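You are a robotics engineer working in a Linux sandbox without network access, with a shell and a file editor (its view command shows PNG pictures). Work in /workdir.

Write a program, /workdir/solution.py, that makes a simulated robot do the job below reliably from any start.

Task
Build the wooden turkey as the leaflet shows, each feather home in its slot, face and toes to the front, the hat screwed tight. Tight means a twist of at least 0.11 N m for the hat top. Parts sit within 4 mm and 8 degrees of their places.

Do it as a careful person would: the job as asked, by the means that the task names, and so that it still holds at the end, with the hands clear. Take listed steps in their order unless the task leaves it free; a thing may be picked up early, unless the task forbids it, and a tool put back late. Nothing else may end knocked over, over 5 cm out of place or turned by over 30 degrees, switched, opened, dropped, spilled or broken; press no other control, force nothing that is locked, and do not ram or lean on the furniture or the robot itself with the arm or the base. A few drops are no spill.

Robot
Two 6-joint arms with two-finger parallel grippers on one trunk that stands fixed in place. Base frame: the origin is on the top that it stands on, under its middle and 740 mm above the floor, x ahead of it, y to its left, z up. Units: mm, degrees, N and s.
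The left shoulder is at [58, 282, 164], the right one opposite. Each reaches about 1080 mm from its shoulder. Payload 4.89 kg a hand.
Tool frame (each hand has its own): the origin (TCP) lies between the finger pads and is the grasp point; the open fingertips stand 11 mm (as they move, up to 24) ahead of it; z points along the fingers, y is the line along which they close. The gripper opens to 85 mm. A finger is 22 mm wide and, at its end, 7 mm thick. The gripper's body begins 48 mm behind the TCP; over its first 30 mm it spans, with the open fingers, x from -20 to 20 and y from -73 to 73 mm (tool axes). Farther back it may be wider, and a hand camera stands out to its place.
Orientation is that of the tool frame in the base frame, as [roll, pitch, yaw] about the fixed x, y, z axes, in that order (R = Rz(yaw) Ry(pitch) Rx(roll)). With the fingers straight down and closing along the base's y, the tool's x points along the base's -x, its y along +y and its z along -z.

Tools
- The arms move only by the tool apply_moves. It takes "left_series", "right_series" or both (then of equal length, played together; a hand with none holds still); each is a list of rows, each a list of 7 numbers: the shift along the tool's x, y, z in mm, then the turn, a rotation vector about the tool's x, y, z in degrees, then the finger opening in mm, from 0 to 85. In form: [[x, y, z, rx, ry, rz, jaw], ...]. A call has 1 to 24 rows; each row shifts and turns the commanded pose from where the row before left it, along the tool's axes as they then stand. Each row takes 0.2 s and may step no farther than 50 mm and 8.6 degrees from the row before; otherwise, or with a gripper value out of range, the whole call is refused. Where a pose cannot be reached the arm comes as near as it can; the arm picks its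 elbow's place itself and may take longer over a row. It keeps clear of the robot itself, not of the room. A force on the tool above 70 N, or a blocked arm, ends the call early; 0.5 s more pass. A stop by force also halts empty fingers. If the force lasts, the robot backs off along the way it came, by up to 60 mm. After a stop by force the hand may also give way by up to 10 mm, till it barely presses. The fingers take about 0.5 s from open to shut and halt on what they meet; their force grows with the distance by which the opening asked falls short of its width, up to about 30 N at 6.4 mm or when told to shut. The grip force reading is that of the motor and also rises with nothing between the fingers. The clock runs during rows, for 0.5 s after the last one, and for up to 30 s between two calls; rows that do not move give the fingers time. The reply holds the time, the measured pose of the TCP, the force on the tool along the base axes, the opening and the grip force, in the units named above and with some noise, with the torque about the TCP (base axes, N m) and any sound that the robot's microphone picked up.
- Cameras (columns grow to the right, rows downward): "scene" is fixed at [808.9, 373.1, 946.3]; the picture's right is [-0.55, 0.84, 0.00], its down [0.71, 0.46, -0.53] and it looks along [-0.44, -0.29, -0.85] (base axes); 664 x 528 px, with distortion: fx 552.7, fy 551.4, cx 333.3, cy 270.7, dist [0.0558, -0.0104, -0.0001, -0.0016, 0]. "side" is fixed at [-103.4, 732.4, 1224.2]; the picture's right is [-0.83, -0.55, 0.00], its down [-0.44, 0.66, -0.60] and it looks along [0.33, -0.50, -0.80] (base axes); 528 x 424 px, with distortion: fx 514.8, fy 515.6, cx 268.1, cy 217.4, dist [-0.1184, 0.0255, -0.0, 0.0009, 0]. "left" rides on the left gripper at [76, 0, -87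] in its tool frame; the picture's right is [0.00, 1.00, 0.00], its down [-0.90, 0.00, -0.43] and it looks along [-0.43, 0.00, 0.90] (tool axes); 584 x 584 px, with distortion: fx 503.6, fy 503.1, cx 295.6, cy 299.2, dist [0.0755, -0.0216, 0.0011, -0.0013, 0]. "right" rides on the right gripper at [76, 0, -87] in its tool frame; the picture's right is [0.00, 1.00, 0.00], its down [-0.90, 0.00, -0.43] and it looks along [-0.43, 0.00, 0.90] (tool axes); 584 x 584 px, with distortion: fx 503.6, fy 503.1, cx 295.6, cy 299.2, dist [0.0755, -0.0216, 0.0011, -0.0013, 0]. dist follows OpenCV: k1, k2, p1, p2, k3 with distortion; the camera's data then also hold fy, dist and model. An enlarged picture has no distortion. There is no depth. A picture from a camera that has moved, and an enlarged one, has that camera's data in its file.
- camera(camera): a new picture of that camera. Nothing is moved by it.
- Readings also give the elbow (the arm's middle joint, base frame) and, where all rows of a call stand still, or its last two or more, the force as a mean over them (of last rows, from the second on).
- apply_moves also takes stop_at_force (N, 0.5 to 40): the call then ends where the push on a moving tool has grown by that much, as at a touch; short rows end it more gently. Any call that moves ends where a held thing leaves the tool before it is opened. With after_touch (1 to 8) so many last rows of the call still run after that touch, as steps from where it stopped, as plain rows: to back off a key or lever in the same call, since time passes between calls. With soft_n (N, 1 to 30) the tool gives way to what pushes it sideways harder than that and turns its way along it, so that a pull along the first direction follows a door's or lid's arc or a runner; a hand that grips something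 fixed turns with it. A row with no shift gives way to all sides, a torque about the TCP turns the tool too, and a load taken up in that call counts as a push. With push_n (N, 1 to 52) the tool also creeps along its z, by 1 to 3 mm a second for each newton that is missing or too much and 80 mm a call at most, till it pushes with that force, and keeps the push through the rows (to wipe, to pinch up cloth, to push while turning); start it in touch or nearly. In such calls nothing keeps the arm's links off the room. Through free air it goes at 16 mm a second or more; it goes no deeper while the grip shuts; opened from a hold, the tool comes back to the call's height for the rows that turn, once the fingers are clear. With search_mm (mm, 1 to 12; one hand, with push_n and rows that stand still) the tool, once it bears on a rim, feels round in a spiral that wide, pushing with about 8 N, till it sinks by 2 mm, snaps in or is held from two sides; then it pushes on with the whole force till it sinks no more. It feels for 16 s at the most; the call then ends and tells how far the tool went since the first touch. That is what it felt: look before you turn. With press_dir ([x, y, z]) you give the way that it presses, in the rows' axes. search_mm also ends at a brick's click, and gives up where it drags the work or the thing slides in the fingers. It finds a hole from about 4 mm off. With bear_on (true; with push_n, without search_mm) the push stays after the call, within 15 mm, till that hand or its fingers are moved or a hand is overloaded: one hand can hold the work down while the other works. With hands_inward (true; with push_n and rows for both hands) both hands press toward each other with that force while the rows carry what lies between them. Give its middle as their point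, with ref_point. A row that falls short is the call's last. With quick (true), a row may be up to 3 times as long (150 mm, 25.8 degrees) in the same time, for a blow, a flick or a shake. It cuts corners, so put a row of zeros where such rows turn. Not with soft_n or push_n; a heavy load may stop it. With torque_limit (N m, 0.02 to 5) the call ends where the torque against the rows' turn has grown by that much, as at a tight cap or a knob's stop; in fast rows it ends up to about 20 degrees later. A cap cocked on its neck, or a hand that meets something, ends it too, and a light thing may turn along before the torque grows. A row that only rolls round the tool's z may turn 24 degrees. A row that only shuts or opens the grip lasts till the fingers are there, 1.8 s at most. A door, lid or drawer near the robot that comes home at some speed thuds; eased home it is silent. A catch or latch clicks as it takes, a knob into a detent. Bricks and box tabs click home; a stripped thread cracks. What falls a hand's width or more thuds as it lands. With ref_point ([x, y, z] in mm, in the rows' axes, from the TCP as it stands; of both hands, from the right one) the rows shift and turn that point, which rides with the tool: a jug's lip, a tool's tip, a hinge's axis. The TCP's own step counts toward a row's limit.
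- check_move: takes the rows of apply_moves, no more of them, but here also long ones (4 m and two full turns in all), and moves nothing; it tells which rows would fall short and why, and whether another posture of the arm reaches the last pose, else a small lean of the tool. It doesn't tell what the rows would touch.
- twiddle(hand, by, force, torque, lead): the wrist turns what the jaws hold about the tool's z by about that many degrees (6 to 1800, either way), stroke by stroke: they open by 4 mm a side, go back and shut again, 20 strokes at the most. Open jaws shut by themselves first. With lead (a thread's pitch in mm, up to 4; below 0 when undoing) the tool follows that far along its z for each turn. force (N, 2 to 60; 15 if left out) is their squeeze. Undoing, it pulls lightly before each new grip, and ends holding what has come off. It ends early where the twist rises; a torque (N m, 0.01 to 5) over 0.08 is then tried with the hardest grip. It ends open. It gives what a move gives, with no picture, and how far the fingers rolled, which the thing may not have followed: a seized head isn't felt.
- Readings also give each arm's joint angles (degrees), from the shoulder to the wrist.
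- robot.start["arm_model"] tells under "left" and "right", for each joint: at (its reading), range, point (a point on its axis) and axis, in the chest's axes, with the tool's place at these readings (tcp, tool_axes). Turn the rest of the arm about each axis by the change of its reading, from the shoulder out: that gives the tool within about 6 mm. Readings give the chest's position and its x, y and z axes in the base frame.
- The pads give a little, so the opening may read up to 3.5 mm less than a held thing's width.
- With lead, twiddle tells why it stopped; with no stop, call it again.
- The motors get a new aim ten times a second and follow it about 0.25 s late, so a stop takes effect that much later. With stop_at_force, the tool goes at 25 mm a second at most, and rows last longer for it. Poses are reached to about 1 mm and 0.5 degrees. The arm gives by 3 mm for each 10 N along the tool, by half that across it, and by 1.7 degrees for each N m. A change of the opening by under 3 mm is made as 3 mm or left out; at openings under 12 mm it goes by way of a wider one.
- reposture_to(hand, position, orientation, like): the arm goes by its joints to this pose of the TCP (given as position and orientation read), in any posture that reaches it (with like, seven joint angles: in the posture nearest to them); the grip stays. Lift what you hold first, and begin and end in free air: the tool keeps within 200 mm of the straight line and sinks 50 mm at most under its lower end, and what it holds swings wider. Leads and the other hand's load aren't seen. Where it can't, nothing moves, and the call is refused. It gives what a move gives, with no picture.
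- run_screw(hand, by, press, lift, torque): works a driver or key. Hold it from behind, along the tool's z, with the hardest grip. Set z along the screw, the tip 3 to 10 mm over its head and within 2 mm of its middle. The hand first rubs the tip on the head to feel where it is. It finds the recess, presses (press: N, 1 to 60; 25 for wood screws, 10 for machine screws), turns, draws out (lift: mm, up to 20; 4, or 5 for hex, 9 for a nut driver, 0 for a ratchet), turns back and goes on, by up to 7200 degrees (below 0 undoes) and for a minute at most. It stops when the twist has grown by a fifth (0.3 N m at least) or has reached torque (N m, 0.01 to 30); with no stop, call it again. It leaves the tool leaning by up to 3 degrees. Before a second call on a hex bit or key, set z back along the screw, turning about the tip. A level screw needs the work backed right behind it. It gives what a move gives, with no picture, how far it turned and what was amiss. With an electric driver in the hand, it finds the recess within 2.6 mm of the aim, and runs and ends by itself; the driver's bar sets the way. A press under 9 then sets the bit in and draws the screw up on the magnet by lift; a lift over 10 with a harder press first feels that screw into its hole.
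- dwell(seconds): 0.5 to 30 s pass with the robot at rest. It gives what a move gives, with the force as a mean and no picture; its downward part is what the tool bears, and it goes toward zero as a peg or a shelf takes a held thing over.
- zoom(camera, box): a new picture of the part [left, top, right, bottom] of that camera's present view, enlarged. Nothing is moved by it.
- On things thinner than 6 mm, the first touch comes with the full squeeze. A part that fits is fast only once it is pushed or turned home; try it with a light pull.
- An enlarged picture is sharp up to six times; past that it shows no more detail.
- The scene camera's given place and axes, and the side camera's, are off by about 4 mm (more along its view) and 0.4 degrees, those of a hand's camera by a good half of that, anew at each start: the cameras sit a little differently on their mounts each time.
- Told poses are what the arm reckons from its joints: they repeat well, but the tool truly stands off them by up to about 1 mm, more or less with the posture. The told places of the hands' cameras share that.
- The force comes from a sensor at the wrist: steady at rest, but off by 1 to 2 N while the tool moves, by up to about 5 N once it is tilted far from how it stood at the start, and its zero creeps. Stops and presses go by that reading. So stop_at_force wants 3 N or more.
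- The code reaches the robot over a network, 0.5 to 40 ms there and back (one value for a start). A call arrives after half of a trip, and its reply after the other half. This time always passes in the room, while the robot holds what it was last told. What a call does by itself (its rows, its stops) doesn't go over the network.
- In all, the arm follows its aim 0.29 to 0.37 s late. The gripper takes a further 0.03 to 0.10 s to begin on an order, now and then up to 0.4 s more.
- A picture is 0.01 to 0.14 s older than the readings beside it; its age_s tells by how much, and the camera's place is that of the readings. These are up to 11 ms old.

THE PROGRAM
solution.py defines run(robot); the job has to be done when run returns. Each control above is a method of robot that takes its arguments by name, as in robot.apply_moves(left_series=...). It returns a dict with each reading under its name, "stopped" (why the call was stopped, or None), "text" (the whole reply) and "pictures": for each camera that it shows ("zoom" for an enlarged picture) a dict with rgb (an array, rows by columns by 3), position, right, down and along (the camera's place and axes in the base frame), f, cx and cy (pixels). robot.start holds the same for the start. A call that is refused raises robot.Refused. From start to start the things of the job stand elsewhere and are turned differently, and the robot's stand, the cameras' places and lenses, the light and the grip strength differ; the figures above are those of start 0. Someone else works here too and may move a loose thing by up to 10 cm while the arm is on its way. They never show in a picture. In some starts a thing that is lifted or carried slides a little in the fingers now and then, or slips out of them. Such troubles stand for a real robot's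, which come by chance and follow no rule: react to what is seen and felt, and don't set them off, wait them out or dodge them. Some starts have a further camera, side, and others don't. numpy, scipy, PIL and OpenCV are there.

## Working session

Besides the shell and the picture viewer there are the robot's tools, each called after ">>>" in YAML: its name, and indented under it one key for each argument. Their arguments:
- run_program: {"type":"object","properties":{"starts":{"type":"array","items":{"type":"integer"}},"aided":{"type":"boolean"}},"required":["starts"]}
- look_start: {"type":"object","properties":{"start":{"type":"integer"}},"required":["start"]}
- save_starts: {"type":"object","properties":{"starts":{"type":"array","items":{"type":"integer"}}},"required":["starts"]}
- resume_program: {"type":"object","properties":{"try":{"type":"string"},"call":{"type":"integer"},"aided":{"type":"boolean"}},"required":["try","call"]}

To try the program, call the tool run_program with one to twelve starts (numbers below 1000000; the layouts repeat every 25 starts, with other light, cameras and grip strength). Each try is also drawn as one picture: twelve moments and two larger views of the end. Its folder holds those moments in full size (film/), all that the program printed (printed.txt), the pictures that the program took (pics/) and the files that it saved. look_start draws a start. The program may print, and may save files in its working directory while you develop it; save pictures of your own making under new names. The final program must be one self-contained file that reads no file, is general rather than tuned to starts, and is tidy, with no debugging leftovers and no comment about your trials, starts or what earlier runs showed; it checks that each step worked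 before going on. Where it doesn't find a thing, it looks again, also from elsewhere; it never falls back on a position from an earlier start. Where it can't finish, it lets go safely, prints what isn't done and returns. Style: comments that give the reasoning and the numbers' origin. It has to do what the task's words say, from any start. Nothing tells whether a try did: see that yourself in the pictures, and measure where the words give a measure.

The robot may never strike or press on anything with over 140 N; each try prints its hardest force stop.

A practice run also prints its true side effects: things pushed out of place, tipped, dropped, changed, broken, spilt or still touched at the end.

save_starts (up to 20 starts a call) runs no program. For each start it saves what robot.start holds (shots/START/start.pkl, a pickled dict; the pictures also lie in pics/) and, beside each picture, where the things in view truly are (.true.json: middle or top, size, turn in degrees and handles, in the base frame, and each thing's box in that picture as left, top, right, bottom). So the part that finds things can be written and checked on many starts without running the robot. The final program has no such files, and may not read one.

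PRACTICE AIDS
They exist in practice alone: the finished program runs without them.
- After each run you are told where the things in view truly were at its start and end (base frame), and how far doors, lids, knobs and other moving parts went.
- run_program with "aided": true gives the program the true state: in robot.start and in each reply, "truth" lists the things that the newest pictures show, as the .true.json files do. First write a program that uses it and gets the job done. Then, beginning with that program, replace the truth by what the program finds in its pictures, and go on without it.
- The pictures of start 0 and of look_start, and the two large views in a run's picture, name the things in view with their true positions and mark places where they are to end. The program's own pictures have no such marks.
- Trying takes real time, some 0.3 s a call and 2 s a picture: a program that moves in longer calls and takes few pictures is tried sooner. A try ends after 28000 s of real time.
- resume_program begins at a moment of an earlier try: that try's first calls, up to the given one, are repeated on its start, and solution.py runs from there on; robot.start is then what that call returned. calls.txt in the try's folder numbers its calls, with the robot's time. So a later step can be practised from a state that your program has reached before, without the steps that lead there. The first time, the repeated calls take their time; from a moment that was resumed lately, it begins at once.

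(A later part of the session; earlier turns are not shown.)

View /workdir/v/a.png

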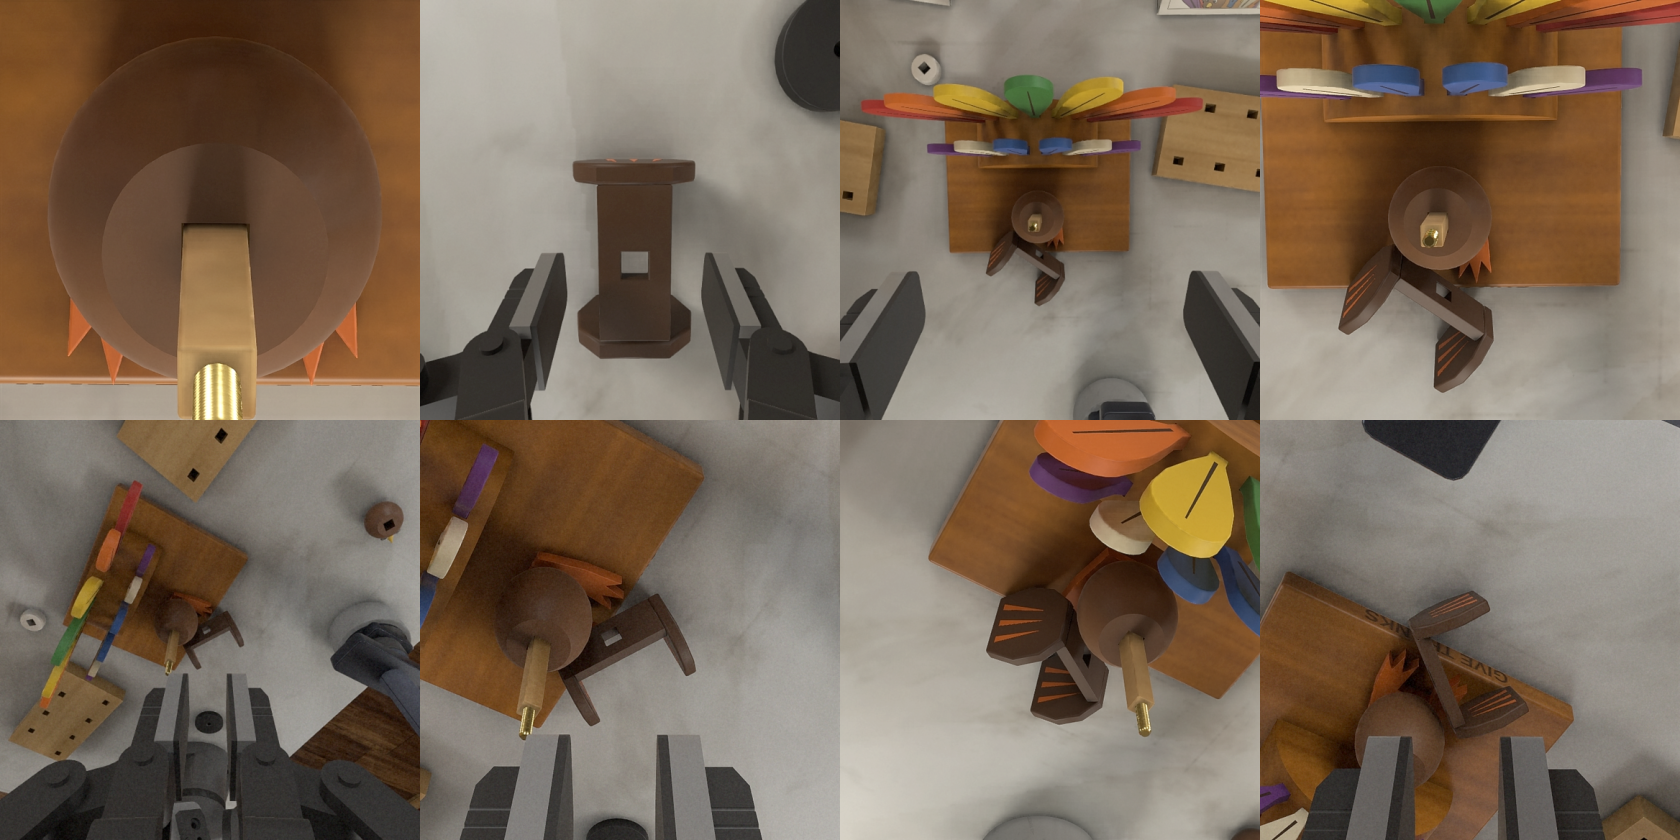

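```bash
cd /workdir && cat src/j_plan.py src/d_things.py
```

```text
# ---------------------------------------------------------------- choosing grips

HOVER = 100.0  # from this far above its grip, a thing is in the middle of the hand's picture
LET_GO = 6  # by this much the fingers open to let go of a thing in its seat
STAND_OFF = 50.0  # from this far, the camera sees a seat past the thing that is to go there
POOR = 3.0  # a grip that costs this much leaves the thing's pose in doubt, and is a last resort
SHORT_GRIP = 0.5  # the cost of a grip on only the last 12 mm of a feather
ASTRIDE = 15  # with this opening the fingertips pass the post on both sides
ROOMY = 10.0  # a way with this much slack stays free whatever a later, closer look shows


@dataclass(eq=False)
class Grip:
    tool: np.ndarray  # the tool's pose in the thing's frame
    point: tuple  # of the thing, between the pads
    width: float
    cost: float


def grips_at(point, width, past, yaws, cost=0.0, tilts=range(-180, 180, 15)):
    """Grips from the top, turned by yaws and then tilted about the line along which the fingers close.

    The fingertips reach past the point by so many mm."""
    return [Grip(shift(*point) @ turn(z=yaw) @ turn(y=tilt) @ DOWN @ shift(z=past - finger_reach(width)),
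                 point, width, cost + (tilt / 42) ** 2) for yaw in yaws for tilt in tilts]


@lru_cache(None)
def grips_of(kind):
    if kind in FEATHERS:
        width, _, top = kind.shape.high
        # With the short grip, the gripper's knuckles stay above the row of feathers behind.
        # A grip by the edges leaves more ways for the wrist, but does not set the faces straight.
        return (grips_at((0, 0, top - 14), 8, 14, (0, 180))
                + grips_at((0, 0, top - 6), 8, 6, (0, 180), SHORT_GRIP, (0,))
                + grips_at((0, 0, QUILL + 0.71 * (top - QUILL)), 2 * width, 6, (90, 270), POOR)
                + grips_at((0, 0, QUILL - 12), 10, 4, (90, 270), 2 * POOR, (-90, 90)))
    all_round = range(0, 360, 30)
    return {
        # By the post the stand can be dragged but hardly turned; it serves once feathers are in the hub.
        STAND: grips_at((0, 45, 75), 64, 12, (0, 180)) + grips_at((0, POST_Y, 50), 10, 10, (90, 270), POOR),
        # Held by heel and inner toes, the feet cannot tip when they meet the post; held by their sides, they can.
        FEET: grips_at((0, -12, 6), 56.5, 5, (0, 180)) + grips_at((0, -7, 6), 55, 5, (90, 270), POOR),
        BODY: grips_at((0, 0, 28), 58, 10, all_round),
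        WINGS: grips_at((0, 0, 44), 28, 7, (0, 180)) + grips_at((0, 0, 38), 78, 10, (90, 270), 2.0),
        COLLAR: grips_at((0, 0, 9), 32, 7, all_round),
        # The fingers keep away from the beak and the eyes.
        HEAD: grips_at((0, 0, 18), 42, 8, (65, 90, 115, 245, 270, 295))
        + grips_at((0, 0, 18), 42, 8, (45, 135, 225, 315), POOR),
        BRIM: grips_at((0, 0, 5), 52, 3.5, all_round),
        HAT: grips_at((0, 0, 8), 32, 4, all_round)}[kind]


def grips_on(thing):
    """The grips that come from above and close sideways, lifted as far as the table asks."""
    pose, grips = thing.pose, []
    for grip in grips_of(thing.kind):
        tool = pose @ grip.tool
        if abs(tool[2, 1]) < 0.7 and tool[2, 2] < -0.45:
            lowest = apply(tool, np.vstack(pad_solids(grip.width)))[:, 2].min()
            cost = grip.cost + (math.degrees(math.acos(min(-tool[2, 2], 1))) / 42) ** 2 + (tool[2, 1] / 0.4) ** 2
            # A fallen thing may lie on another one; then the fingertips reach only just past its middle.
            for floor, extra in [(0.8, 0)] + [(max(apply(pose, grip.point)[2] - 2, 0.8), 1)] * thing.fallen:
                lifted = shift(z=max(floor - lowest, 0)) @ tool
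                grips.append(replace(grip, tool=inv(pose) @ lifted, cost=cost + extra))
    return grips


@dataclass(eq=False)
class Seat:
    """A place for a thing, which goes in by sinking along the z of pose."""
    kind: Kind
    carrier: Thing  # None stands for the table
    pose: np.ndarray  # of the thing when it is home, in the carrier's frame
    rims: tuple = (0.0,)  # how far out of home it may catch on its way in, the farthest first
    spare: float = 0.0  # how far out of home it may be let go
    name: str = None  # only the turkey's seats have one

    @property
    def entry(self):
        return self.rims[0]

    @property
    def screwed(self):
        return self.name is not None and self.kind is HAT

    def turns(self):
        """The ways in which the thing fits this seat."""
        return [replace(self, pose=self.pose @ turn(z=yaw)) for yaw in range(0, 360, max(self.kind.period, 30))]

    def at(self, height):
        return self.carrier.pose @ self.pose @ shift(z=height) if self.carrier else shift(z=height) @ self.pose

    @property
    def out(self):
        return (self.at(1) - self.at(0))[:3, 3]

    def height_of(self, pose):
        return (pose - self.at(0))[:3, 3] @ self.out


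def turkey(stand):
    """The leaflet's steps in their order; each is a list of seats."""
    steps = []
    for rack, row in ((LONG_RACK, BACK_ROW), (SHORT_RACK, FRONT_ROW)):
        kinds = FAN[rack]
        angles = 18 * (np.arange(len(kinds)) - (len(kinds) - 1) / 2)
        # From the outside in, so that the camera has room on the inner side.
        steps.append([Seat(kinds[index], stand, slot_pose(row, angles[index]) @ shift(z=-SLOT_DEPTH), (SLOT_DEPTH,),
                           name=f"{kinds[index].name} in slot {index + 1}")
                      for index in np.argsort(-abs(angles), kind="stable")])
    height = BASE_TOP
    for kind, hole, rise in ((FEET, 0, 10), (BODY, 0, 56), (WINGS, 40, 8), (COLLAR, 0, 14), (HEAD, 0, 36),
                             (BRIM, 0, 8), (HAT, 0, 0)):
        rims = tuple(top - height for top in (STUD_TOP, SHOULDER_TOP) if top > height)
        # The gripper's palm cannot follow far down the post. A part may slide the rest of its way
        # once the post is 12 mm up its hole.
        spare = 0.0 if kind is HAT else rims[-1] - 12
        steps.append([Seat(kind, stand, shift(0, POST_Y, height - hole), rims, spare, kind.name)])
        height += rise
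    return steps


@dataclass(eq=False)
class Plan:
    arm: Arm
    thing: Thing
    grip: Grip
    seat: Seat
    cost: float
    opening: int = OPEN  # on the way to the grip


def postures_for(hand, poses):
    postures = [inverse(hand, pose) for pose in poses]
    return None if any(posture is None for posture in postures) else np.array(postures)


def strain(postures):
    """A cost for postures near the joints' ends, where a small correction may not be possible."""
    return np.sum(np.maximum(0, 1 - np.minimum(postures - JOINT_LOW, JOINT_HIGH - postures).min(0) / 12) ** 2) * 4


def miss_cost(arm, tool):
    """A pose at which the hand has failed costs more, and after three failures it is given up."""
    failures = sum(max(gap(miss, tool)) < 12 for miss in arm.misses)
    return POOR / 2 * failures if failures < 3 else math.inf


def way_to_grip(thing, grip):
    """Tool poses from the grip out to where the hand hovers."""
    tool = thing.pose @ grip.tool
    return [shift(*height * thing.out) @ tool for height in np.linspace(0, HOVER, 11)]


def heights_to(seat):
    """How far out of its home a thing is on its way there: finely where it may be let go."""
    top = seat.entry + STAND_OFF
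    return np.r_[np.arange(top, seat.spare + 3, -8), np.linspace(seat.spare, 0, 1 + math.ceil(seat.spare / 4))]


def postures_at(hand, seat, tool):
    """The postures in and before a seat, with the tool so in the thing's frame; None if there are none."""
    poses = [seat.at(height) @ tool for height in (seat.spare, seat.entry + STAND_OFF)]
    sight = unit(apply(inv(poses[1]) @ seat.at(seat.entry), np.zeros(3)) - CAMERA_AT) @ turn(y=-CAMERA_LEAN)[:3, 2]
    seen = seat.carrier is None or sight > math.cos(math.radians(36))  # about the picture's edge
    postures = postures_for(hand, poses) if poses[0][2, 2] < -0.15 and seen else None
    # For screwing, the tool has to stand upright, and the wrist needs room for strokes of 130 degrees.
    if postures is not None and seat.screwed and (poses[0][2, 2] > -0.998 or abs(postures[0, 5]) > 70):
        return None
    return postures


def slide_cost(slide):
    """A slide within 45 mm and 25 degrees, which leaves the stand about where it was, comes before all others."""
    shares = math.hypot(*slide[:2]) / 45, abs(slide[2]) / 25
    return max(*shares, 1), sum(shares)


class Planner:
    """Finds out which arm can take a thing to a seat, and how.

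    Costs are blurred by up to whim, so that a new try need not repeat one that went wrong."""

    def __init__(self, scene, arms, whim=0.0):
        self.scene, self.arms = scene, arms
        self.luck = lru_cache(None)(lambda *key: whim * scene.dice.random())
        self.room = lru_cache(None)(lambda hand, *but: Room(hand, scene.obstacles(but)))
        self.parked = {}
        for hand in HANDS:
            free = self.room(hand).slack(PARKED, gripper_lumps(OPEN, 12)) > 5
            self.parked[hand] = robot_balls(hand, np.array(PARKED)[free])[0]

    def slack(self, room, poses, *openings, lumps=NO_LUMPS):
        """The slack at each pose of a way, with the other arm parked where it hinders least."""
        postures = [inverse(room.hand, pose) for pose in poses]
        postures = np.array(list(takewhile(lambda posture: posture is not None, postures)))
        slack = np.full(len(poses), -np.inf)
        if len(postures):
            balls = robot_balls(room.hand, postures[[0, -1]])[0].reshape(-1, 4)
            apart = ball_gap(balls, self.parked[other(room.hand)]).max(initial=-1) - SELF_MARGIN
            lumps = np.vstack([lumps, *(gripper_lumps(opening, 4) for opening in openings)])
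            slack[:len(postures)] = np.minimum(room.slack(postures, lumps), apart)
        return slack

    def opening_for(self, hand, thing, grip):
        """The opening with which the fingers get to the grip, and their slack; None if none does."""
        poses = way_to_grip(thing, grip)
        openings = (min(round(grip.width + extra), OPEN) for extra in (20, 12, 7))
        opening = next((opening for opening in openings if all(
            self.slack(self.room(hand), some, opening).min() >= AT_WORK for some in (poses[:1], poses))), None)
        if opening is None or not self.comes_alone(hand, thing, grip):
            return None
        return opening, self.slack(self.room(hand, thing), poses[1:4], opening).min()

    def comes_alone(self, hand, thing, grip):
        """Whether the fingers pinch nothing else, and nothing is caught as they lift the thing."""
        poses, room = way_to_grip(thing, grip), self.room(hand, thing, thing.carrier)
        if self.slack(room, poses, lumps=pinch_lumps(round(grip.width))).min() < (0 if thing.fallen else AT_WORK):
            return False
        load = apply(inv(grip.tool), shape_lumps(thing.kind.shape))
        return thing.fallen or thing.kind is STAND or self.slack(room, poses[1:], lumps=load).min() >= AT_WORK

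    def release_height(self, hand, thing, tool, width, seat, least=AT_WORK):
        """How near home the gripper can bring the thing, and its slack so far; None if not near enough."""
        heights, room = heights_to(seat), self.room(hand, thing, *self.scene.riders(thing))
        openings = round(width), min(round(width + LET_GO), OPEN)
        poses = [seat.at(height) @ tool for height in heights]
        last = np.argmax(heights <= seat.spare)
        if self.slack(room, poses[last:last + 1], *openings)[0] < least:
            return None
        slack = np.minimum.accumulate(self.slack(room, poses, *openings))
        return (heights[max(np.sum(slack >= AT_WORK) - 1, last)], slack[last]) if slack[last] >= least else None

    def best(self, things, seats, worst=math.inf):
        """The cheapest plan that takes one of the things to one of the seats, with a grip under the worst cost."""
        plans = []
        for thing in things:
            for grip, arm in product(grips_on(thing), self.arms):
                cost = grip.cost + miss_cost(arm, thing.pose @ grip.tool)
                pick = postures_for(arm.hand, way_to_grip(thing, grip)[::10]) if cost < worst else None
                if pick is None:
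                    continue
                cost += self.luck(arm) + self.luck(grip) + strain(pick) + travel(pick[1] - arm.joints) / 2000
                for seat in seats:
                    place = postures_at(arm.hand, seat, grip.tool)
                    if place is not None:
                        onward = strain(place) + travel(place[1] - pick[1]) / 2000
                        plans.append(Plan(arm, thing, grip, seat, cost + onward))
        good, openings = [], {}
        for plan in sorted(plans, key=lambda plan: plan.cost):
            if len(good) > 7 or any(plan.cost > earlier.cost for earlier in good):
                break
            hand, grip = plan.arm.hand, plan.grip
            if (hand, grip) not in openings:
                openings[hand, grip] = self.opening_for(hand, plan.thing, grip)
            opening = openings[hand, grip]
            release = opening and self.release_height(hand, plan.thing, grip.tool, grip.width, plan.seat)
            if release:
                plan.opening = opening[0]
                plan.cost += min(release[0] / 20, 1) + 2 / opening[1] + 1 / release[1]
                good.append(plan)
        return min(good, key=lambda plan: plan.cost, default=None)

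    def seat_for_load(self, arm, seats):
        """The nearest of the seats that the thing in the hand can go to as it is held, or None."""
        tool, options = inv(arm.load.local), []
        for seat in seats:
            place = postures_at(arm.hand, seat, tool)
            if place is not None:
                options.append((strain(place) + travel(place[1] - arm.joints) / 2000 + self.luck(seat), seat))
        for _, seat in sorted(options, key=lambda option: option[0]):
            if self.release_height(arm.hand, arm.load, tool, arm.load_width, seat, least=0.0):
                return seat
        return None

    def stops_for(self, thing):
        """Places at which a thing can wait upright, each with its turns: free rack holes, or spots on the table."""
        if thing.kind not in FEATHERS:
            return self.spots_for(thing, np.eye(4))
        holes = [Seat(thing.kind, rack, shift(*place, RACK_FLOOR), (RACK_TOP - RACK_FLOOR,))
                 for rack in self.scene.racks if not rack.missing for place in RACK_PLACES[rack.kind]]
        return [hole.turns() for hole in holes if all(
            gap(hole.pose, rider.local)[0] > 15 for rider in self.scene.riders(hole.carrier) if rider is not thing)]

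    def spots_for(self, thing, rest):
        """Free spots on the table for a thing that lies so, each with its turns."""
        spots = table_grid(self.scene.region + [[90], [-90]], 35, 10).reshape(-1, 3)
        room, centred = self.scene.room_at(spots, [thing]), shift(*-apply(rest, thing.kind.shape.middle)[:2]) @ rest
< truncated lines 292-314 >
...stop in self.spots_for(thing, rest)[:2]]
        self.scene.dice.shuffle(lying)
        yield self.by_way_of(thing, lying, [seat for stop in upright[:3] for seat in stop])
        yield from (self.best([thing], stop) for stop in lying)

    def press_on(self, thing):
        """A plan that sets two fingertips on a part, one on each side of the post; or None."""
        grips = grips_at((0, 0, thing.kind.shape.high[2]), ASTRIDE, 0, range(0, 360, 90), tilts=(0, -40, 40))
        for grip, arm in sorted(product(grips, self.arms), key=lambda pair: pair[0].cost + self.luck(*pair)):
            if self.slack(self.room(arm.hand, thing), way_to_grip(thing, grip), ASTRIDE).min() >= AT_WORK:
                return Plan(arm, thing, grip, None, grip.cost, ASTRIDE)
        return None

    def drag_out(self, thing):
        """A plan that draws a thing into the open under the shut fingertips; or None."""
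        def room_after(step):
            points = np.vstack([thing.corners + step + height * Z for height in (0, HOVER / 2, HOVER)])
            outside = np.abs(points[:, :2] - np.clip(points[:, :2], *self.scene.region)).max()
            return self.scene.room_at(points, [thing]).min() - outside

        steps = [apply(turn(z=heading), 50 * X) for heading in range(0, 360, 20)]
        steps = [step for step in steps if min(room_after(step / 4), room_after(step / 2)) > room_after(0) - 1]
        points = apply(thing.pose, np.array(list({grip.point for grip in grips_of(thing.kind)}), float))
        thickness = np.min(thing.kind.shape.high - thing.kind.shape.low)
        points[:, 2] = np.minimum(points[:, 2] + thickness, thing.corners[:, 2].max())
        grips = [replace(grip, tool=inv(thing.pose) @ grip.tool,
                         cost=grip.cost + np.linalg.norm(point - thing.middle) / 30)
                 for point in points for grip in grips_at(point, 0, 0, range(0, 360, 45), tilts=range(-60, 61, 30))]
        costs = {(grip, arm): grip.cost + self.luck(grip, arm) + miss_cost(arm, thing.pose @ grip.tool)
                 for grip, arm in product(grips, self.arms)}
        for step in sorted(steps, key=lambda step: 10 * self.scene.dice.random() - room_after(step))[:4]:
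            for grip, arm in sorted(costs, key=costs.get):
                way = way_to_grip(thing, grip)
                way = way[::3] + [shift(*share * step) @ pose for share in (0.5, 1) for pose in way[::5]]
                if self.slack(self.room(arm.hand, thing), way, 0).min() >= AT_WORK:
                    return Plan(arm, thing, grip, Seat(thing.kind, None, shift(*step) @ thing.pose), grip.cost, 0)
        return None

    def ease_of(self, pose):
        """The slack, up to ROOMY, that the arms have with the stand at this pose.

        The shoulders have to swing past the long feathers, which must not hang over the waiting parts
        either; and in their slots the short feathers leave no choice of grip."""
        back_row, front_row = turkey(Thing(STAND, pose))[:2]
        fan = np.vstack([apply(seat.at(0), LONG_SHAPE.corners[0]) for seat in back_row])
        ease = min(ball_gap(with_radii(fan, 5), SHOULDER_SWEEP), ROOMY)
        for thing in self.scene.known():
            if thing.carrier is self.scene.racks[1] or thing in self.scene.parts.values():
                away, own = (np.linalg.norm((points - thing.middle)[:, :2], axis=1) for points in (fan, thing.corners))
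                ease = min(ease, away.min() - own.max() - 4)
        gone = [self.scene.stand, *self.scene.riders(self.scene.stand), *self.scene.riders(self.scene.racks[0])]
        for seat in front_row:
            if ease < AT_WORK or any(thing.built == seat.name for thing in gone):
                continue
            ways = [[seat.at(height) @ grip.tool for height in np.linspace(0, seat.entry + STAND_OFF + ROOMY, 4)]
                    for grip in grips_of(seat.kind) if grip.cost == SHORT_GRIP]
            ease = min(ease, max(self.slack(self.room(hand, *gone), way, 14).min() for hand in HANDS for way in ways))
        return ease

    def slide_for_room(self):
        """A plan that slides the stand the least way that gives the arms room; None if it had best stay."""
        stand, scene = self.scene.stand, self.scene
        best, least = None, max(self.ease_of(stand.pose) + 3, AT_WORK)
        rim = np.vstack([beads(a, b, 0, 12)[:, :3] for a, b in pairwise(STAND_RIM)])
        steps = np.arange(-90, 91, 15)
        for x, y, yaw in sorted(product(steps, steps, range(-48, 49, 12)), key=slide_cost):
            if least > ROOMY:
                break
            way = np.array([shift(share * x, share * y) @ stand.pose @ turn(z=share * yaw) for share in (0.3, 0.6, 1)])
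            points = placed(way, rim).reshape(-1, 3)
            off_table = np.any(points[:, :2] != np.clip(points[:, :2], *scene.region))
            if off_table or scene.room_at(points, [stand, *scene.riders(stand)]).min() < 8:
                continue
            ease = self.ease_of(way[-1])
            plan = self.best([stand], [Seat(STAND, None, way[-1])]) if ease >= min(least, ROOMY) else None
            if plan:
                best, least = plan, ease + 3
        return best


# ---------------------------------------------------------------- the kit
# All sizes were measured in enlarged pictures of the parts.

BASE_TOP, HUB_RADIUS, POST_Y, SHOULDER_TOP, STUD_TOP = 20.0, 70.0, -43.0, 142.0, 163.0
BACK_ROW, FRONT_ROW = 63.0, 27.0
QUILL, SLOT_DEPTH = 31.0, 22.0
RACK_TOP, RACK_FLOOR = 25.0, 7.0
HOLE = 10.8  # the square holes; the post is 10 mm wide
WATTLE = np.array([3.7, -21.5, 7.0])  # its middle, in the head's frame
STAND_RIM = [(x, y, BASE_TOP / 2) for x, y in ((-110, -90), (110, -90), (110, 90), (-110, 90), (-110, -90))]


def slot_pose(row, angle):
    """A slot's mouth in the stand's frame (x across, y to the back); its z points out of it."""
    return shift(0, row, BASE_TOP) @ turn(y=angle) @ shift(z=HUB_RADIUS)


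def stand_shape():
    base = np.vstack([block((-110, 110), (-90, 90), (1.5, BASE_TOP - 1.5)),
                      block((-108.5, 108.5), (-88.5, 88.5), (0, BASE_TOP))])
    arc = [slot_pose(0, angle)[[0, 2], 3] for angle in range(-90, 91, 5)]
    post = block((-5, 5), (POST_Y - 5, POST_Y + 5), (BASE_TOP, SHOULDER_TOP))
    stud = lathed([(2.9, SHOULDER_TOP), (2.9, STUD_TOP - 1), (1.9, STUD_TOP)], 12) + [0, POST_Y, 0]
    slots = [opening(slot_pose(row, angle) @ shift(z=-0.1), 10.4, 8.4)
             for row, last in ((BACK_ROW, 54), (FRONT_ROW, 45)) for angle in range(-last, last + 1, 18)]
    return Shape([base, slab(arc, 1, (13, 77)), post, stud], slots, pitch=3.0)


def feather_shape(length, width):
    """Its origin is the quill's tip, z runs up the feather and y through it."""
    blade = [(5 + (width / 2 - 5) * wide if wide > 0 else 2, QUILL + (length - QUILL) * up)
             for up, wide in ((0.16, 0.32), (0.4, 0.71), (0.55, 0.91), (0.71, 1), (0.81, 0.96),
                              (0.9, 0.68), (0.97, 0.27), (1, 0))]
    quill = [(3.5, 0), (5, 1.5), (5, QUILL)]
    return Shape([slab(mirrored(half), 1, (-4, 4)) for half in (blade + quill[2:], quill)])


def rack_shape(length, places):
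    holes = [opening(shift(x, y, RACK_TOP), 11, 9) for x, y in places]
    return Shape([block((-length / 2, length / 2), (-52, 52), (0, RACK_TOP))], holes, pitch=3.0)


def square_holes(height, under=0.0):
    return [opening(shift(z=height), HOLE, HOLE), opening(shift(z=under) @ turn(x=180), HOLE, HOLE)]


# The parts for the post have their origin on the hole's axis in their lowest face, and
# their front toward -y, as they sit on the stand.

def feet_shape():
    pieces = [mirrored([(20, 16), (27, -12), (27.3, -16)])]
    for side in (-1, 1):
        pieces += [[(side * x, y) for x, y in piece] for piece in (
            [(12, -16), (27.3, -16), (28.3, -28), (10.5, -29)], [(23, -28), (28.3, -28), (28.8, -36.5)],
            [(16, -28.7), (23, -28.3), (20, -42.5)], [(10.5, -29), (16, -28.7), (9.2, -39.5)])]
    return Shape([slab(piece, 2, (0, 10)) for piece in pieces], square_holes(10), pitch=1.5)


def wings_shape():
    outline = mirrored([(14, 48), (24, 36), (27, 20), (20, 0)])
    plates = [slab(outline, 0, (side * 31, side * 39)) for side in (-1, 1)]
    return Shape([block((-31, 31), (-14, 14), (40, 48))] + plates, square_holes(48, 40))


def head_shape():
    beak = apply(shift(0, -18, 17) @ turn(x=90), lathed([(5.7, 0), (0.6, 15)], 8))
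    eyes = [apply(shift(side * 7.7, -18, 26) @ turn(x=90), lathed([(4.4, -0.5), (4.4, 1.5), (2.5, 3.3)], 8))
            for side in (-1, 1)]
    wattle = lathed([(1, -6), (2.5, -3.5), (3, 0), (2.5, 3.5), (1, 6)], 8) + WATTLE
    return Shape([lathed(barrel(21, 12, 36)), beak, wattle] + eyes, square_holes(36), pitch=1.5)


def on_card(spots):
    """Points of a card's print (to the right of its middle, up from its foot); it leans by 30."""
    return np.array([(up / 2, -right, 2 + 0.866 * up) for right, up in spots])


def card_shape(width, height):
    face = on_card([(right, up) for right in (-width / 2, width / 2) for up in (0, height)])
    return Shape([np.vstack([face, face + [2, 0, -1]])], pitch=6.0)


# Colours are logarithms relative to the grey table top: brightness, red over green and green
# over blue. They are means over many pictures, in which the table stands for white.
COLOURS = {
    "oak": (-0.68, 0.40, 0.54), "pine": (-0.50, 0.23, 0.37), "brown": (-0.79, 0.29, 0.20),
    "dark brown": (-0.90, 0.18, 0.11), "black": (-1.08, 0.01, -0.02), "white": (0.08, 0.03, 0.03),
    "table": (0, 0, 0), "hole": (-1.2, 0.03, 0.05), "beak": (-0.45, 0.16, 0.62), "feet": (-0.54, 0.65, 0.65),
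    "paper": (0.12, 0.02, 0.03), "printed oak": (-1.0, 0.37, 0.31), "printed pine": (-0.25, 0.19, 0.22),
    "red": (-0.65, 0.90, 0.08), "orange": (-0.41, 0.62, 0.58), "yellow": (-0.30, 0.20, 1.03),
    "green": (-0.62, -0.42, 0.48), "purple": (-0.55, 0.35, -0.53), "cream": (0.08, 0.05, 0.12),
    "blue": (-0.57, -0.28, -0.47)}


@dataclass(eq=False)
class Kind:
    """What a thing looks like."""
    name: str
    shape: Shape
    patches: list  # (colour, points that show it); the first one leads the search
    blob: tuple  # radii of a disc that this colour fills and of a ring that it leaves free
    period: int = 360  # it looks the same again after this turn about its z
    bulk: Shape = None  # the room that it takes, where that differs from its shape
    falls: tuple = (np.eye(4),)  # the turns in which it may come to lie on the table
    tells: tuple = ()  # further patches, which tell its ends apart once it has fallen

    @property
    def rests(self):
        corners = np.vstack(self.shape.corners)
        return [shift(z=-apply(fall, corners)[:, 2].min()) @ fall for fall in self.falls]

    @property
    def colour(self):
        return self.patches[0][0]

    @property
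    def leans(self):
        """A flat thing may also come to lie aslant, with one end on another thing."""
        return np.min(self.shape.high - self.shape.low) <= 10


def plain_kind(name, shape, colour, blob, period=360, extra=()):
    return Kind(name, shape, [(colour, shape.inner_points())] + list(extra), blob, period)


def card_kind(name, width, height, patches, blob):
    shape = card_shape(width, height)
    margin = [(side * (width / 2 - 5), up) for side in (-1, 1) for up in range(15, height, 30)]
    foot = block((0, 0.62 * height), (-width / 2, width / 2), (0, 3))  # under its struts
    return Kind(name, shape, [(colour, on_card(spots)) for colour, spots in patches + [("paper", margin)]],
                blob, bulk=Shape([np.vstack([shape.corners[0], foot])], pitch=50.0))


LONG_PLACES = [(x, -32) for x in (-84, -28, 28, 84)] + [(x, 32) for x in (-56, 0, 56)]
SHORT_PLACES = [(x, -32) for x in (-60, -12, 36)] + [(x, 32) for x in (-36, 12, 60)]
LONG_SHAPE, SHORT_SHAPE = feather_shape(135, 36), feather_shape(88, 28)

STAND = plain_kind("stand", stand_shape(), "oak", (75, 150))
LONG_RACK = plain_kind("long rack", rack_shape(212, LONG_PLACES), "pine", (50, 120))
SHORT_RACK = plain_kind("short rack", rack_shape(164, SHORT_PLACES), "pine", (50, 100), 180)
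LEAFLET = card_kind("leaflet", 420, 305, [
    ("printed oak", [(right, up) for right in (126, 138, 172, 182) for up in (23, 35, 46)]),
    ("printed oak", [(-180, 203), (-150, 197), (-125, 207), (-140, 228), (20, 26), (60, 20), (80, 30)]),
    ("printed pine", [(-185, 105), (-120, 110), (-130, 122), (-90, 105), (20, 105)])], (16, 50))
COLOUR_CARD = card_kind("colour card", 300, 225, [
    ("oak", [(-45, 18), (45, 18), (0, 15), (0, 35), (0, 62), (-30, 48), (30, 48)]),
    ("red", [(-110, 98), (110, 98), (-97, 88), (97, 88)]), ("green", [(0, 145), (0, 165)]),
    ("yellow", [(-44, 152), (44, 152)]), ("blue", [(-15, 115), (15, 115)])], (20, 75))

FEET = plain_kind("feet", feet_shape(), "feet", (20, 42))
BODY = plain_kind("body", Shape([lathed(barrel(29, 18, 56))], square_holes(56)), "brown", (23, 40), 90)
WINGS = plain_kind("wings", wings_shape(), "dark brown", (22, 55), 180)
COLLAR = Kind("collar", Shape([lathed([(14.4, 0), (16, 2), (16, 12), (14.4, 14)])], square_holes(14), 1.5),
              [("hole", ring(2, 14, 4)), ("white", ring(11, 14, 12))], (4, 11), 90)
HEAD = plain_kind("head", head_shape(), "brown", (16, 31),
                  extra=[("beak", np.array([(0, -24, 17), (0, -27, 17)]))])
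BRIM = plain_kind("brim", Shape([lathed([(26, 0), (26, 8)])], [(ring(4.3, 8, 12), Z), (ring(4.3, 0, 12), -Z)]),
                  "black", (22, 33), 1)
HAT = Kind("hat", Shape([lathed([(16, 0), (16, 9.7), (13.6, 26.8), (12.6, 27.8)])], pitch=1.5),
           [("black", lathed([(9, 16), (9, 24), (3, 22)], 8))], (11, 25), 1)
ON_SIDE, ON_HEAD = turn(x=90), turn(x=180)
BODY.falls += (ON_SIDE,)
COLLAR.falls += (ON_SIDE,)
WINGS.falls += ON_HEAD, turn(y=90), turn(x=101), turn(x=130)  # the last two: on the plates' rims
HEAD.falls += ON_HEAD, *(ON_SIDE @ turn(z=roll) for roll in range(50, 311, 37))  # it rolls till its beak touches
HEAD.tells += (("red", WATTLE + np.outer([-3, 0], Z)),)
HAT.falls += ON_HEAD, ON_SIDE
RACK_PLACES = {LONG_RACK: LONG_PLACES, SHORT_RACK: SHORT_PLACES}


def fan(size, shape, colours):
    # A feather has some 3 mm of play at its top, so the gripper may brush it.
    core = Shape([solid * [0.85, 0.1, 0.965] for solid in shape.corners], pitch=50.0)
    kinds = {colour: Kind(f"{size} {colour} feather", shape, [(colour, shape.inner_points())], (11, 42), 180,
                          core, (np.eye(4), ON_SIDE)) for colour in colours}
    return [kinds[colour] for colour in colours]


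# Each rack's feathers from one end of their row to the other, as the colour card shows them.
FAN = {LONG_RACK: fan("long", LONG_SHAPE, ("red", "orange", "yellow", "green", "yellow", "orange", "red")),
       SHORT_RACK: fan("short", SHORT_SHAPE, ("purple", "cream", "blue", "blue", "cream", "purple"))}
FEATHERS = FAN[LONG_RACK] + FAN[SHORT_RACK]
```

```bash
cd /workdir && cat src/i_scene.py src/k_job.py
```

```text
# ---------------------------------------------------------------- where things are

FOUND = 0.2  # a search's least score, edges times colours
FOUND_FALLEN = 0.24  # with more poses to choose from, a wrong one scores higher
SURE = 0.33  # from this score on, no second look is needed
STEADY = 0.42  # a thing that has slid along one of its sides may score nearly this at its old place
GONE = 0.1  # under this score, a thing is not where it was
NUDGE = 130.0  # someone may move a thing by 100 mm


@dataclass(eq=False)
class Thing:
    kind: Kind
    local: np.ndarray = None  # its pose in its carrier's frame; None while it is lost
    carrier: object = None  # a rack, the stand or an arm; None stands for the table
    built: str = None  # the name of its seat, once it sits in the turkey
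    missing: bool = False  # it is not where it was last seen, or has not been seen yet
    fallen: bool = False  # it may lie in any way

    @property
    def pose(self):
        return self.local if self.carrier is None else self.carrier.pose @ self.local

    @property
    def base(self):
        """The thing on the table that it moves with."""
        return self.carrier.base if isinstance(self.carrier, Thing) else self

    @property
    def middle(self):
        return apply(self.pose, self.kind.shape.middle)

    @property
    def corners(self):
        return apply(self.pose, np.vstack(self.kind.shape.corners))

    @property
    def out(self):
        """The way in which it can be lifted."""
        if self.carrier:
            return self.pose[:3, 2]
        # Some 50 mm up, the robot keeps its fingers 105 mm off a pedestal's axis. A thing that lies under
        # this bulge is taken out at a slant of 30 degrees.
        away = (self.corners - np.copysign(BASE, (1, self.middle[1], 1))) * (1, 1, 0)
        return unit(Z + unit(away.mean(0)) * np.interp(np.linalg.norm(away, axis=1).min(), (100, 130), (0.58, 0)))

    def put(self, pose, carrier=None):
        self.carrier, self.missing = carrier, False
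        self.local = pose if carrier is None else inv(carrier.pose) @ pose


class Scene:
    """The things on the table, as last seen."""

    def __init__(self):
        self.stand, self.cards = Thing(STAND), [Thing(COLOUR_CARD), Thing(LEAFLET)]
        self.racks = [Thing(LONG_RACK), Thing(SHORT_RACK)]
        self.parts = {kind: Thing(kind) for kind in (FEET, BODY, WINGS, HEAD, BRIM, HAT, COLLAR)}
        self.feathers = [Thing(kind, shift(*place, RACK_FLOOR), rack) for rack in self.racks
                         for kind, place in zip(FAN[rack.kind], RACK_PLACES[rack.kind])]
        # Large things come first: once found, they keep their colours from being taken for small ones.
        self.loose = [self.stand, *self.racks, *self.cards, *self.parts.values()]
        self.things = self.loose + self.feathers
        self.votes = {}  # for each feather, how much it has looked like each colour
        self.region = TABLE
        self.dice = np.random.default_rng(0)
        for thing in self.loose:
            thing.missing = True

    def known(self, but=()):
        return [thing for thing in self.things if thing.base.local is not None and thing not in but]

    def obstacles(self, but=()):
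        return [(thing.kind.bulk or thing.kind.shape, thing.pose) for thing in self.known(but)]

    def screens(self, but=()):
        return [(thing.kind.shape, thing.pose) for thing in self.known(but)]

    def room_at(self, points, but):
        """How far points near the table lie from the things on it and from the robot's feet."""
        return np.min([shape.distance(apply(inv(pose), points)) for shape, pose in self.obstacles(but)]
                      + [off_robot(points)], 0)

    def riders(self, thing):
        return [rider for rider in self.things if rider.carrier is thing]

    def whole(self, thing):
        """The shape of a thing with all that it carries."""
        solids = [apply(rider.local, solid) for rider in self.riders(thing) for solid in rider.kind.shape.corners]
        return Shape(thing.kind.shape.corners + solids, thing.kind.shape.marks, 4.0) if solids else thing.kind.shape

    def search(self, thing, views, region, rests=(np.eye(4),), most=4):
        region = np.clip(region, *self.region)
        but = [thing, *self.riders(thing)]
        screens = self.screens(but) + [(card.kind.bulk, card.pose) for card in self.known(but) if card in self.cards]
        return search(thing.kind, self.whole(thing), views, masks_of(views, screens), screens, region, rests, most)

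    def search_fallen(self, thing, views, region):
        """The likeliest pose of a thing that may lie in any way, on the table or on other things."""
        kind, screens, region = thing.kind, self.screens([thing]), np.clip(region, *self.region + [[25], [-25]])
        alike = [(card.kind.bulk, card.pose) for card in self.known() if card in self.cards]
        alike += [(other.kind.shape, other.pose) for other in self.known([thing])
                  if likeness(np.float32(COLOURS[other.kind.colour]), kind.colour) > 0.2]
        masks = masks_of(views, alike, screens)

        def polished(pose, doubt, odds):
            fit = fit_pose(kind.shape, pose, views, doubt, screens, 3.0, frame=shift(*apply(pose, kind.shape.middle)))
            fit = self.scored(thing, fit, views)
            return replace(fit, match=odds * fit.match)

        fits = [Fit(None, 0.0, 0.0)]
        # The racks and the stand's base are both about 23 mm high.
        for rest, (height, odds) in product(kind.rests, ((0, 1.0), (23, 0.85))):
            pose = search(kind, kind.shape, views, masks, screens, region, [shift(z=height) @ rest], 3).pose
            if pose is not None and (height == 0 or self.room_at(pose[None, :3, 3] * [1, 1, 0] + 10 * Z, [thing]) < 10):
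                fits.append(polished(pose, [3, 3, 3, 0.1, 0.1, 5], odds))
        if kind.leans:
            fits += [polished(pose, [4, 4, 4, 10, 10, 10], 0.85)
                     for pose in tumbled_poses(kind, views, masks, region, screens, self.dice)]
        return best_of(fits)

    def scored(self, thing, fit, views):
        """The fit with a match that takes in the colours; shade from the hand makes these the weaker sign."""
        screens, total, count = self.screens([thing]), 0.0, 0.15
        for view, (colour, points) in product(views, [*thing.kind.patches, *thing.kind.tells * thing.fallen]):
            places = apply(fit.pose, points)
            seen = view.sees(places, screens)
            total += np.mean(likeness(view.tints(view.project(places)[0]), colour) * seen)
            count += seen.mean()
        return replace(fit, match=fit.match * fit.count / (fit.count + 15) * math.sqrt(total / count))

    def refit(self, thing, pose, views):
        """Fits a thing on the table at about that pose."""
        shape, screens = thing.kind.shape, self.screens([thing])
        pose = settled(shape, pose)
        fit = fit_on_table(shape, pose, views, screens, 3.0)
        if fit.match < 0.6:
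            slid = slide_onto_edges(shape, pose, views, screens, 12.0)
            fit = best_of([fit, fit_on_table(shape, slid, views, screens, 3.0)])
        if thing.kind.period == 1 and pose[2, 2] > 0.99:  # a round thing shows no turn
            fit.pose[:3, :3] = thing.pose[:3, :3]
        return self.scored(thing, fit, views)

    def follow(self, thing, views):
        """Updates a thing on the table, also if it has been moved. Tells whether the views show it."""
        fit = self.refit(thing, thing.pose, views)
        if fit.match < STEADY:
            moved = self.search(thing, views, thing.middle[:2] + [[-NUDGE], [NUDGE]], [rest_of(thing.pose)])
            moved = self.refit(thing, moved.pose, views) if moved.match > FOUND else moved
            fit = moved if moved.match > 1.15 * fit.match else fit
        if fit.match > FOUND:
            thing.put(settled(thing.kind.shape, fit.pose))
        return fit.match > FOUND

    def may_be_there(self, thing, views):
        """Whether the few edges that the views show of a thing, if any, agree with its place."""
        fit = fit_on_table(thing.kind.shape, thing.pose, views, self.screens([thing]), 3.0)
        return fit.count < 25 or fit.match > 0.35

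    def share_seen(self, thing, view):
        """How much of a thing lies open to the view."""
        return view.sees(apply(thing.pose, thing.kind.patches[0][1]), self.screens([thing])).mean()

    def shows_well(self, thing, view):
        """Whether the view shows most of a thing, and at least 40 pixels wide."""
        width = 2 * thing.kind.shape.radius * view.f / view.project(thing.middle)[1]
        return width > 40 and self.share_seen(thing, view) > 0.7

    def strays(self, view, but):
        """The things on the table that the view should show plainly, and does not."""
        return [thing for thing in self.known([*but, *self.cards])
                if thing.carrier is None and not thing.missing and self.shows_well(thing, view)
                and self.refit(thing, thing.pose, [view]).match < GONE]

    def in_seat(self, thing, starts, views):
        """The best fit of a thing that sits in a hole or on the post, at one of the poses starts."""
        screens = self.screens([thing])
        fits = [fit_pose(thing.kind.shape, start, views, [0.7, 0.7, 3, 1.5, 1.5, 4], screens) for start in starts]
        return best_of(self.scored(thing, fit, views) for fit in fits)

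    def sort_feathers(self, rack, views):
        """Shares out the colours that a rack holds among its feathers, by how these have looked."""
        feathers = self.riders(rack)
        if not feathers:
            return
        kinds = [feather.kind for feather in feathers]
        for feather in feathers:
            points = apply(feather.pose, feather.kind.patches[0][1])
            votes = self.votes.setdefault(feather, dict.fromkeys(COLOURS, 0.0))
            for view in views:
                pixels, depths = view.project(points)
                weight = view.sees(points, self.screens([feather])) * view.f / depths
                for colour in votes:
                    votes[colour] += likeness(view.tints(pixels), colour) @ weight
        table = np.array([[self.votes[feather][kind.colour] for kind in kinds] for feather in feathers])
        for row, column in zip(*linear_sum_assignment(table / (table.sum(1, keepdims=True) + 1), maximize=True)):
            feathers[row].kind = kinds[column]


def rest_of(pose):
    """How a thing lies, without its place on the table."""
    return shift(-pose[0, 3], -pose[1, 3]) @ pose


def settled(shape, pose):
    """The pose without the little lean and lift that a fit leaves; a thing that lies on another keeps it."""
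    if apply(pose, np.vstack(shape.corners))[:, 2].min() > 6:
        return pose
    if pose[2, 2] > 0.999:
        pose = on_table(*pose[:2, 3], yaw_of(pose))
    return shift(z=-apply(pose, np.vstack(shape.corners))[:, 2].min()) @ pose


# ---------------------------------------------------------------- getting about and looking

# Camera places and targets that show the left half of the table; the right arm takes their
# mirror images. The hand stays well above the cards, which are the tallest things at 265 mm.
SURVEY = [((400, 250, 640), (230, 280, 0), 0), ((260, 130, 600), (480, 170, 0), 0),
          ((200, 120, 600), (60, 190, 0), -60), ((330, 300, 620), (520, 480, 0), 0),
          ((420, 330, 620), (250, 560, 0), 0)]
ABOVE_ALL = 330.0


def load_lumps(arm):
    return apply(arm.load.local, shape_lumps(arm.load.kind.shape)) if arm.load else NO_LUMPS


class Worker:
    """Takes the hands about the table, and keeps the scene up to date with their cameras."""

    def __init__(self, robot):
        self.rig, self.scene = Rig(robot), Scene()
        self.arms = list(self.rig.arms.values())
        self.surveys = 0

    def idle(self, arm):
        return self.rig.arms[other(arm.hand)]

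    def way(self, arm, goal, thorough=True):
        room = Room(arm.hand, self.scene.obstacles([arm.load]), self.idle(arm).joints)
        openings = {arm.opening, arm.opening if arm.load else arm.jaw}
        lumps = np.vstack([gripper_lumps(opening, 10) for opening in openings])
        margins, spreads = (ON_THE_WAY, (8, 15, 25, 35)) if thorough else (ON_THE_WAY[:1], (15,))
        ways = (route(room, [*arm.trail, arm.joints], goal, lumps, load_lumps(arm), margin, spreads, self.scene.dice)
                for margin in margins)
        return next((way for way in ways if way is not None), None)

    def has_room(self, arm, postures):
        room = Room(arm.hand, self.scene.obstacles([arm.load]))
        return room.slack(postures, gripper_lumps(OPEN, 12), load_lumps(arm)) > 5

    def go(self, arm, way):
        poses = []
        for a, b in zip(way, way[1:]):
            poses += poses[-1:] * 2 + by_joints(arm.hand, a, b)  # it halts at each corner
        arm.trail.extend(way)
        self.rig.move(arm, poses)

    def park(self, arm, keep_free):
        """Parks an arm up to 50 mm clear of the balls keep_free. Tells whether that worked."""
        spots = np.array(PARKED)
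        gaps = np.minimum(ball_gap(robot_balls(arm.hand, spots)[0], keep_free), 50)
        free = self.has_room(arm, spots) & (gaps > SELF_MARGIN)
        # An arm that is turned toward the middle is soon in the way again.
        order = np.lexsort((travel(spots - arm.joints) + 15 * np.maximum(spots[:, 0], 0), -gaps))
        spots = spots[order[free[order]]]
        for spot, thorough in chain(product(spots, [False]), product(spots[:1], [True])):
            way = self.way(arm, spot, thorough)
            if way is not None:
                self.go(arm, way)
                return True
        return False

    def travel(self, arm, pose, then=(), sight=np.zeros((0, 4))):
        """Takes a hand to a pose, with the other arm out of the way of that and of the poses then."""
        postures = postures_for(arm.hand, [pose, *then])
        if postures is None:
            raise Setback(f"the {arm.hand} arm cannot reach there")
        idle = self.idle(arm)
        keep_free = np.vstack([*robot_balls(arm.hand, postures)[0], sight])
        for attempt in range(3):
            if attempt == 2:  # the arms may each stand in the other's way
                self.park(arm, robot_balls(idle.hand, np.array([idle.joints, *PARKED[:5]]))[0].reshape(-1, 4))
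            passed = robot_balls(arm.hand, np.linspace(arm.joints, postures[0], 6))[0].reshape(-1, 4)
            for needed in [np.vstack([keep_free, passed])] * (attempt > 0) + [keep_free]:
                is_clear = attempt == 0 and ball_gap(idle.balls, needed) > 40 and idle.pose[2, 3] > ABOVE_ALL
                if is_clear or self.park(idle, needed):
                    break
            way = self.way(arm, postures[0]) if ball_gap(idle.balls, keep_free) > SELF_MARGIN else None
            if way is not None:
                return self.go(arm, way)
        raise Setback(f"the {arm.hand} arm finds no free way")

    def survey(self, arm):
        """Views of an arm's half of the table; a later survey takes them from somewhat other places."""
        views = []
        for eye, target, heading in SURVEY:
            for spread in (min(self.surveys // 2, 2) * 50, 0):
                pose = looking(eye + self.scene.dice.normal(0, spread, 3) * [1, 1, 0], target, heading)
                pose = pose if arm.hand == "left" else MIRROR @ pose @ MIRROR
                posture = inverse(arm.hand, pose)
                if posture is not None and self.has_room(arm, [posture])[0]:
                    self.travel(arm, pose)
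                    views.append(self.rig.look(arm))
                    break
        self.surveys += 1
        return views

    def look_down_on(self, point, size, earlier=(), best_lean=0):
        """A whole and an enlarged view of a place from above all things, from elsewhere than the earlier views."""
        eyes = np.array([view.pose[:3, 3] for view in earlier] + [np.full(3, 1e4)])
        screens = [(shape, inv(pose)) for shape, pose in self.scene.screens()
                   if shape.distance(apply(inv(pose), point)) > 30]
        options = []
        for arm, heading, lean in product(self.arms, range(0, 360, 30), (5, 20, 35, 48)):
            pose = aimed_at(point, (ABOVE_ALL + 130 - point[2]) / math.cos(math.radians(lean)), heading, lean)
            posture = inverse(arm.hand, pose)
            if posture is not None:
                eye = apply(pose, CAMERA_AT)
                sight = beads(point + [0, 0, 25], eye, 12, 20)[:-4]
                hidden = sum(shape.hides(apply(back, eye), apply(back, point[None] + [0, 0, 5]))[0]
                             for shape, back in screens)
                own = np.vstack([MAST, arm_balls(arm.hand, posture)[0][0, :WRIST_BALL + 5]])
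                hidden += (ball_gap(own, sight) < 0) + 0.5 * bool(arm.load)
                alike = np.exp(-np.linalg.norm(eyes - eye, axis=1) / 120).sum()
                # An arm that reaches far into the other one's half hems that one in.
                across = max(-pose[1, 3] if arm.hand == "left" else pose[1, 3], 0)
                cost = (5 * hidden + 3 * alike + (across / 200) ** 2 + abs(lean - best_lean) / 20
                        + strain(posture[None]) + travel(posture - arm.joints) / 2000 + 0.3 * self.scene.dice.random())
                options.append((cost, arm, pose, posture, sight))
        for _, arm, pose, posture, sight in sorted(options, key=lambda option: option[0]):
            if self.has_room(arm, [posture])[0]:
                self.travel(arm, pose, sight=sight)
                return [self.rig.look(arm), self.rig.look(arm, point + block(*[(-size, size)] * 2, (0, 1)))]
        return []

    def find(self, thing, views, region):
        """Searches the views for a thing, and adds views of the likeliest places till it is sure."""
        shape, closer = thing.kind.shape, []
        for looks in range(4):
            if thing.fallen:
                fit = self.scene.search_fallen(thing, views + closer, region)
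            else:
                fit = self.scene.search(thing, views + closer, region, most=4 + 2 * looks)
            # How a fallen thing lies shows only in slanting views from two sides.
            if fit.pose is None or looks == 3 or fit.match > SURE and looks >= 2 * thing.fallen:
                break
            middle = apply(fit.pose, shape.middle)
            closer += self.look_down_on(middle, shape.radius + 40, closer[::2], 35 * thing.fallen)
        found = fit.match > (FOUND_FALLEN if thing.fallen else FOUND)
        if found:
            thing.put(settled(shape, fit.pose))
        return found

    def look_round(self):
        for arm in self.arms:
            self.rig.glide(arm, shift(z=max(450 - arm.pose[2, 3], 0)) @ arm.pose, ROW_SHIFT)
        views = []
        for arm in self.arms:
            own = self.survey(arm)
            self.rig.calibrate(arm, own)
            views += own
        self.scene.region = table_bounds(views)
        for thing in self.scene.loose:
            self.find(thing, views, TABLE)
        for rack in self.scene.racks:
            if not rack.missing:
                self.scene.sort_feathers(rack, views)
```

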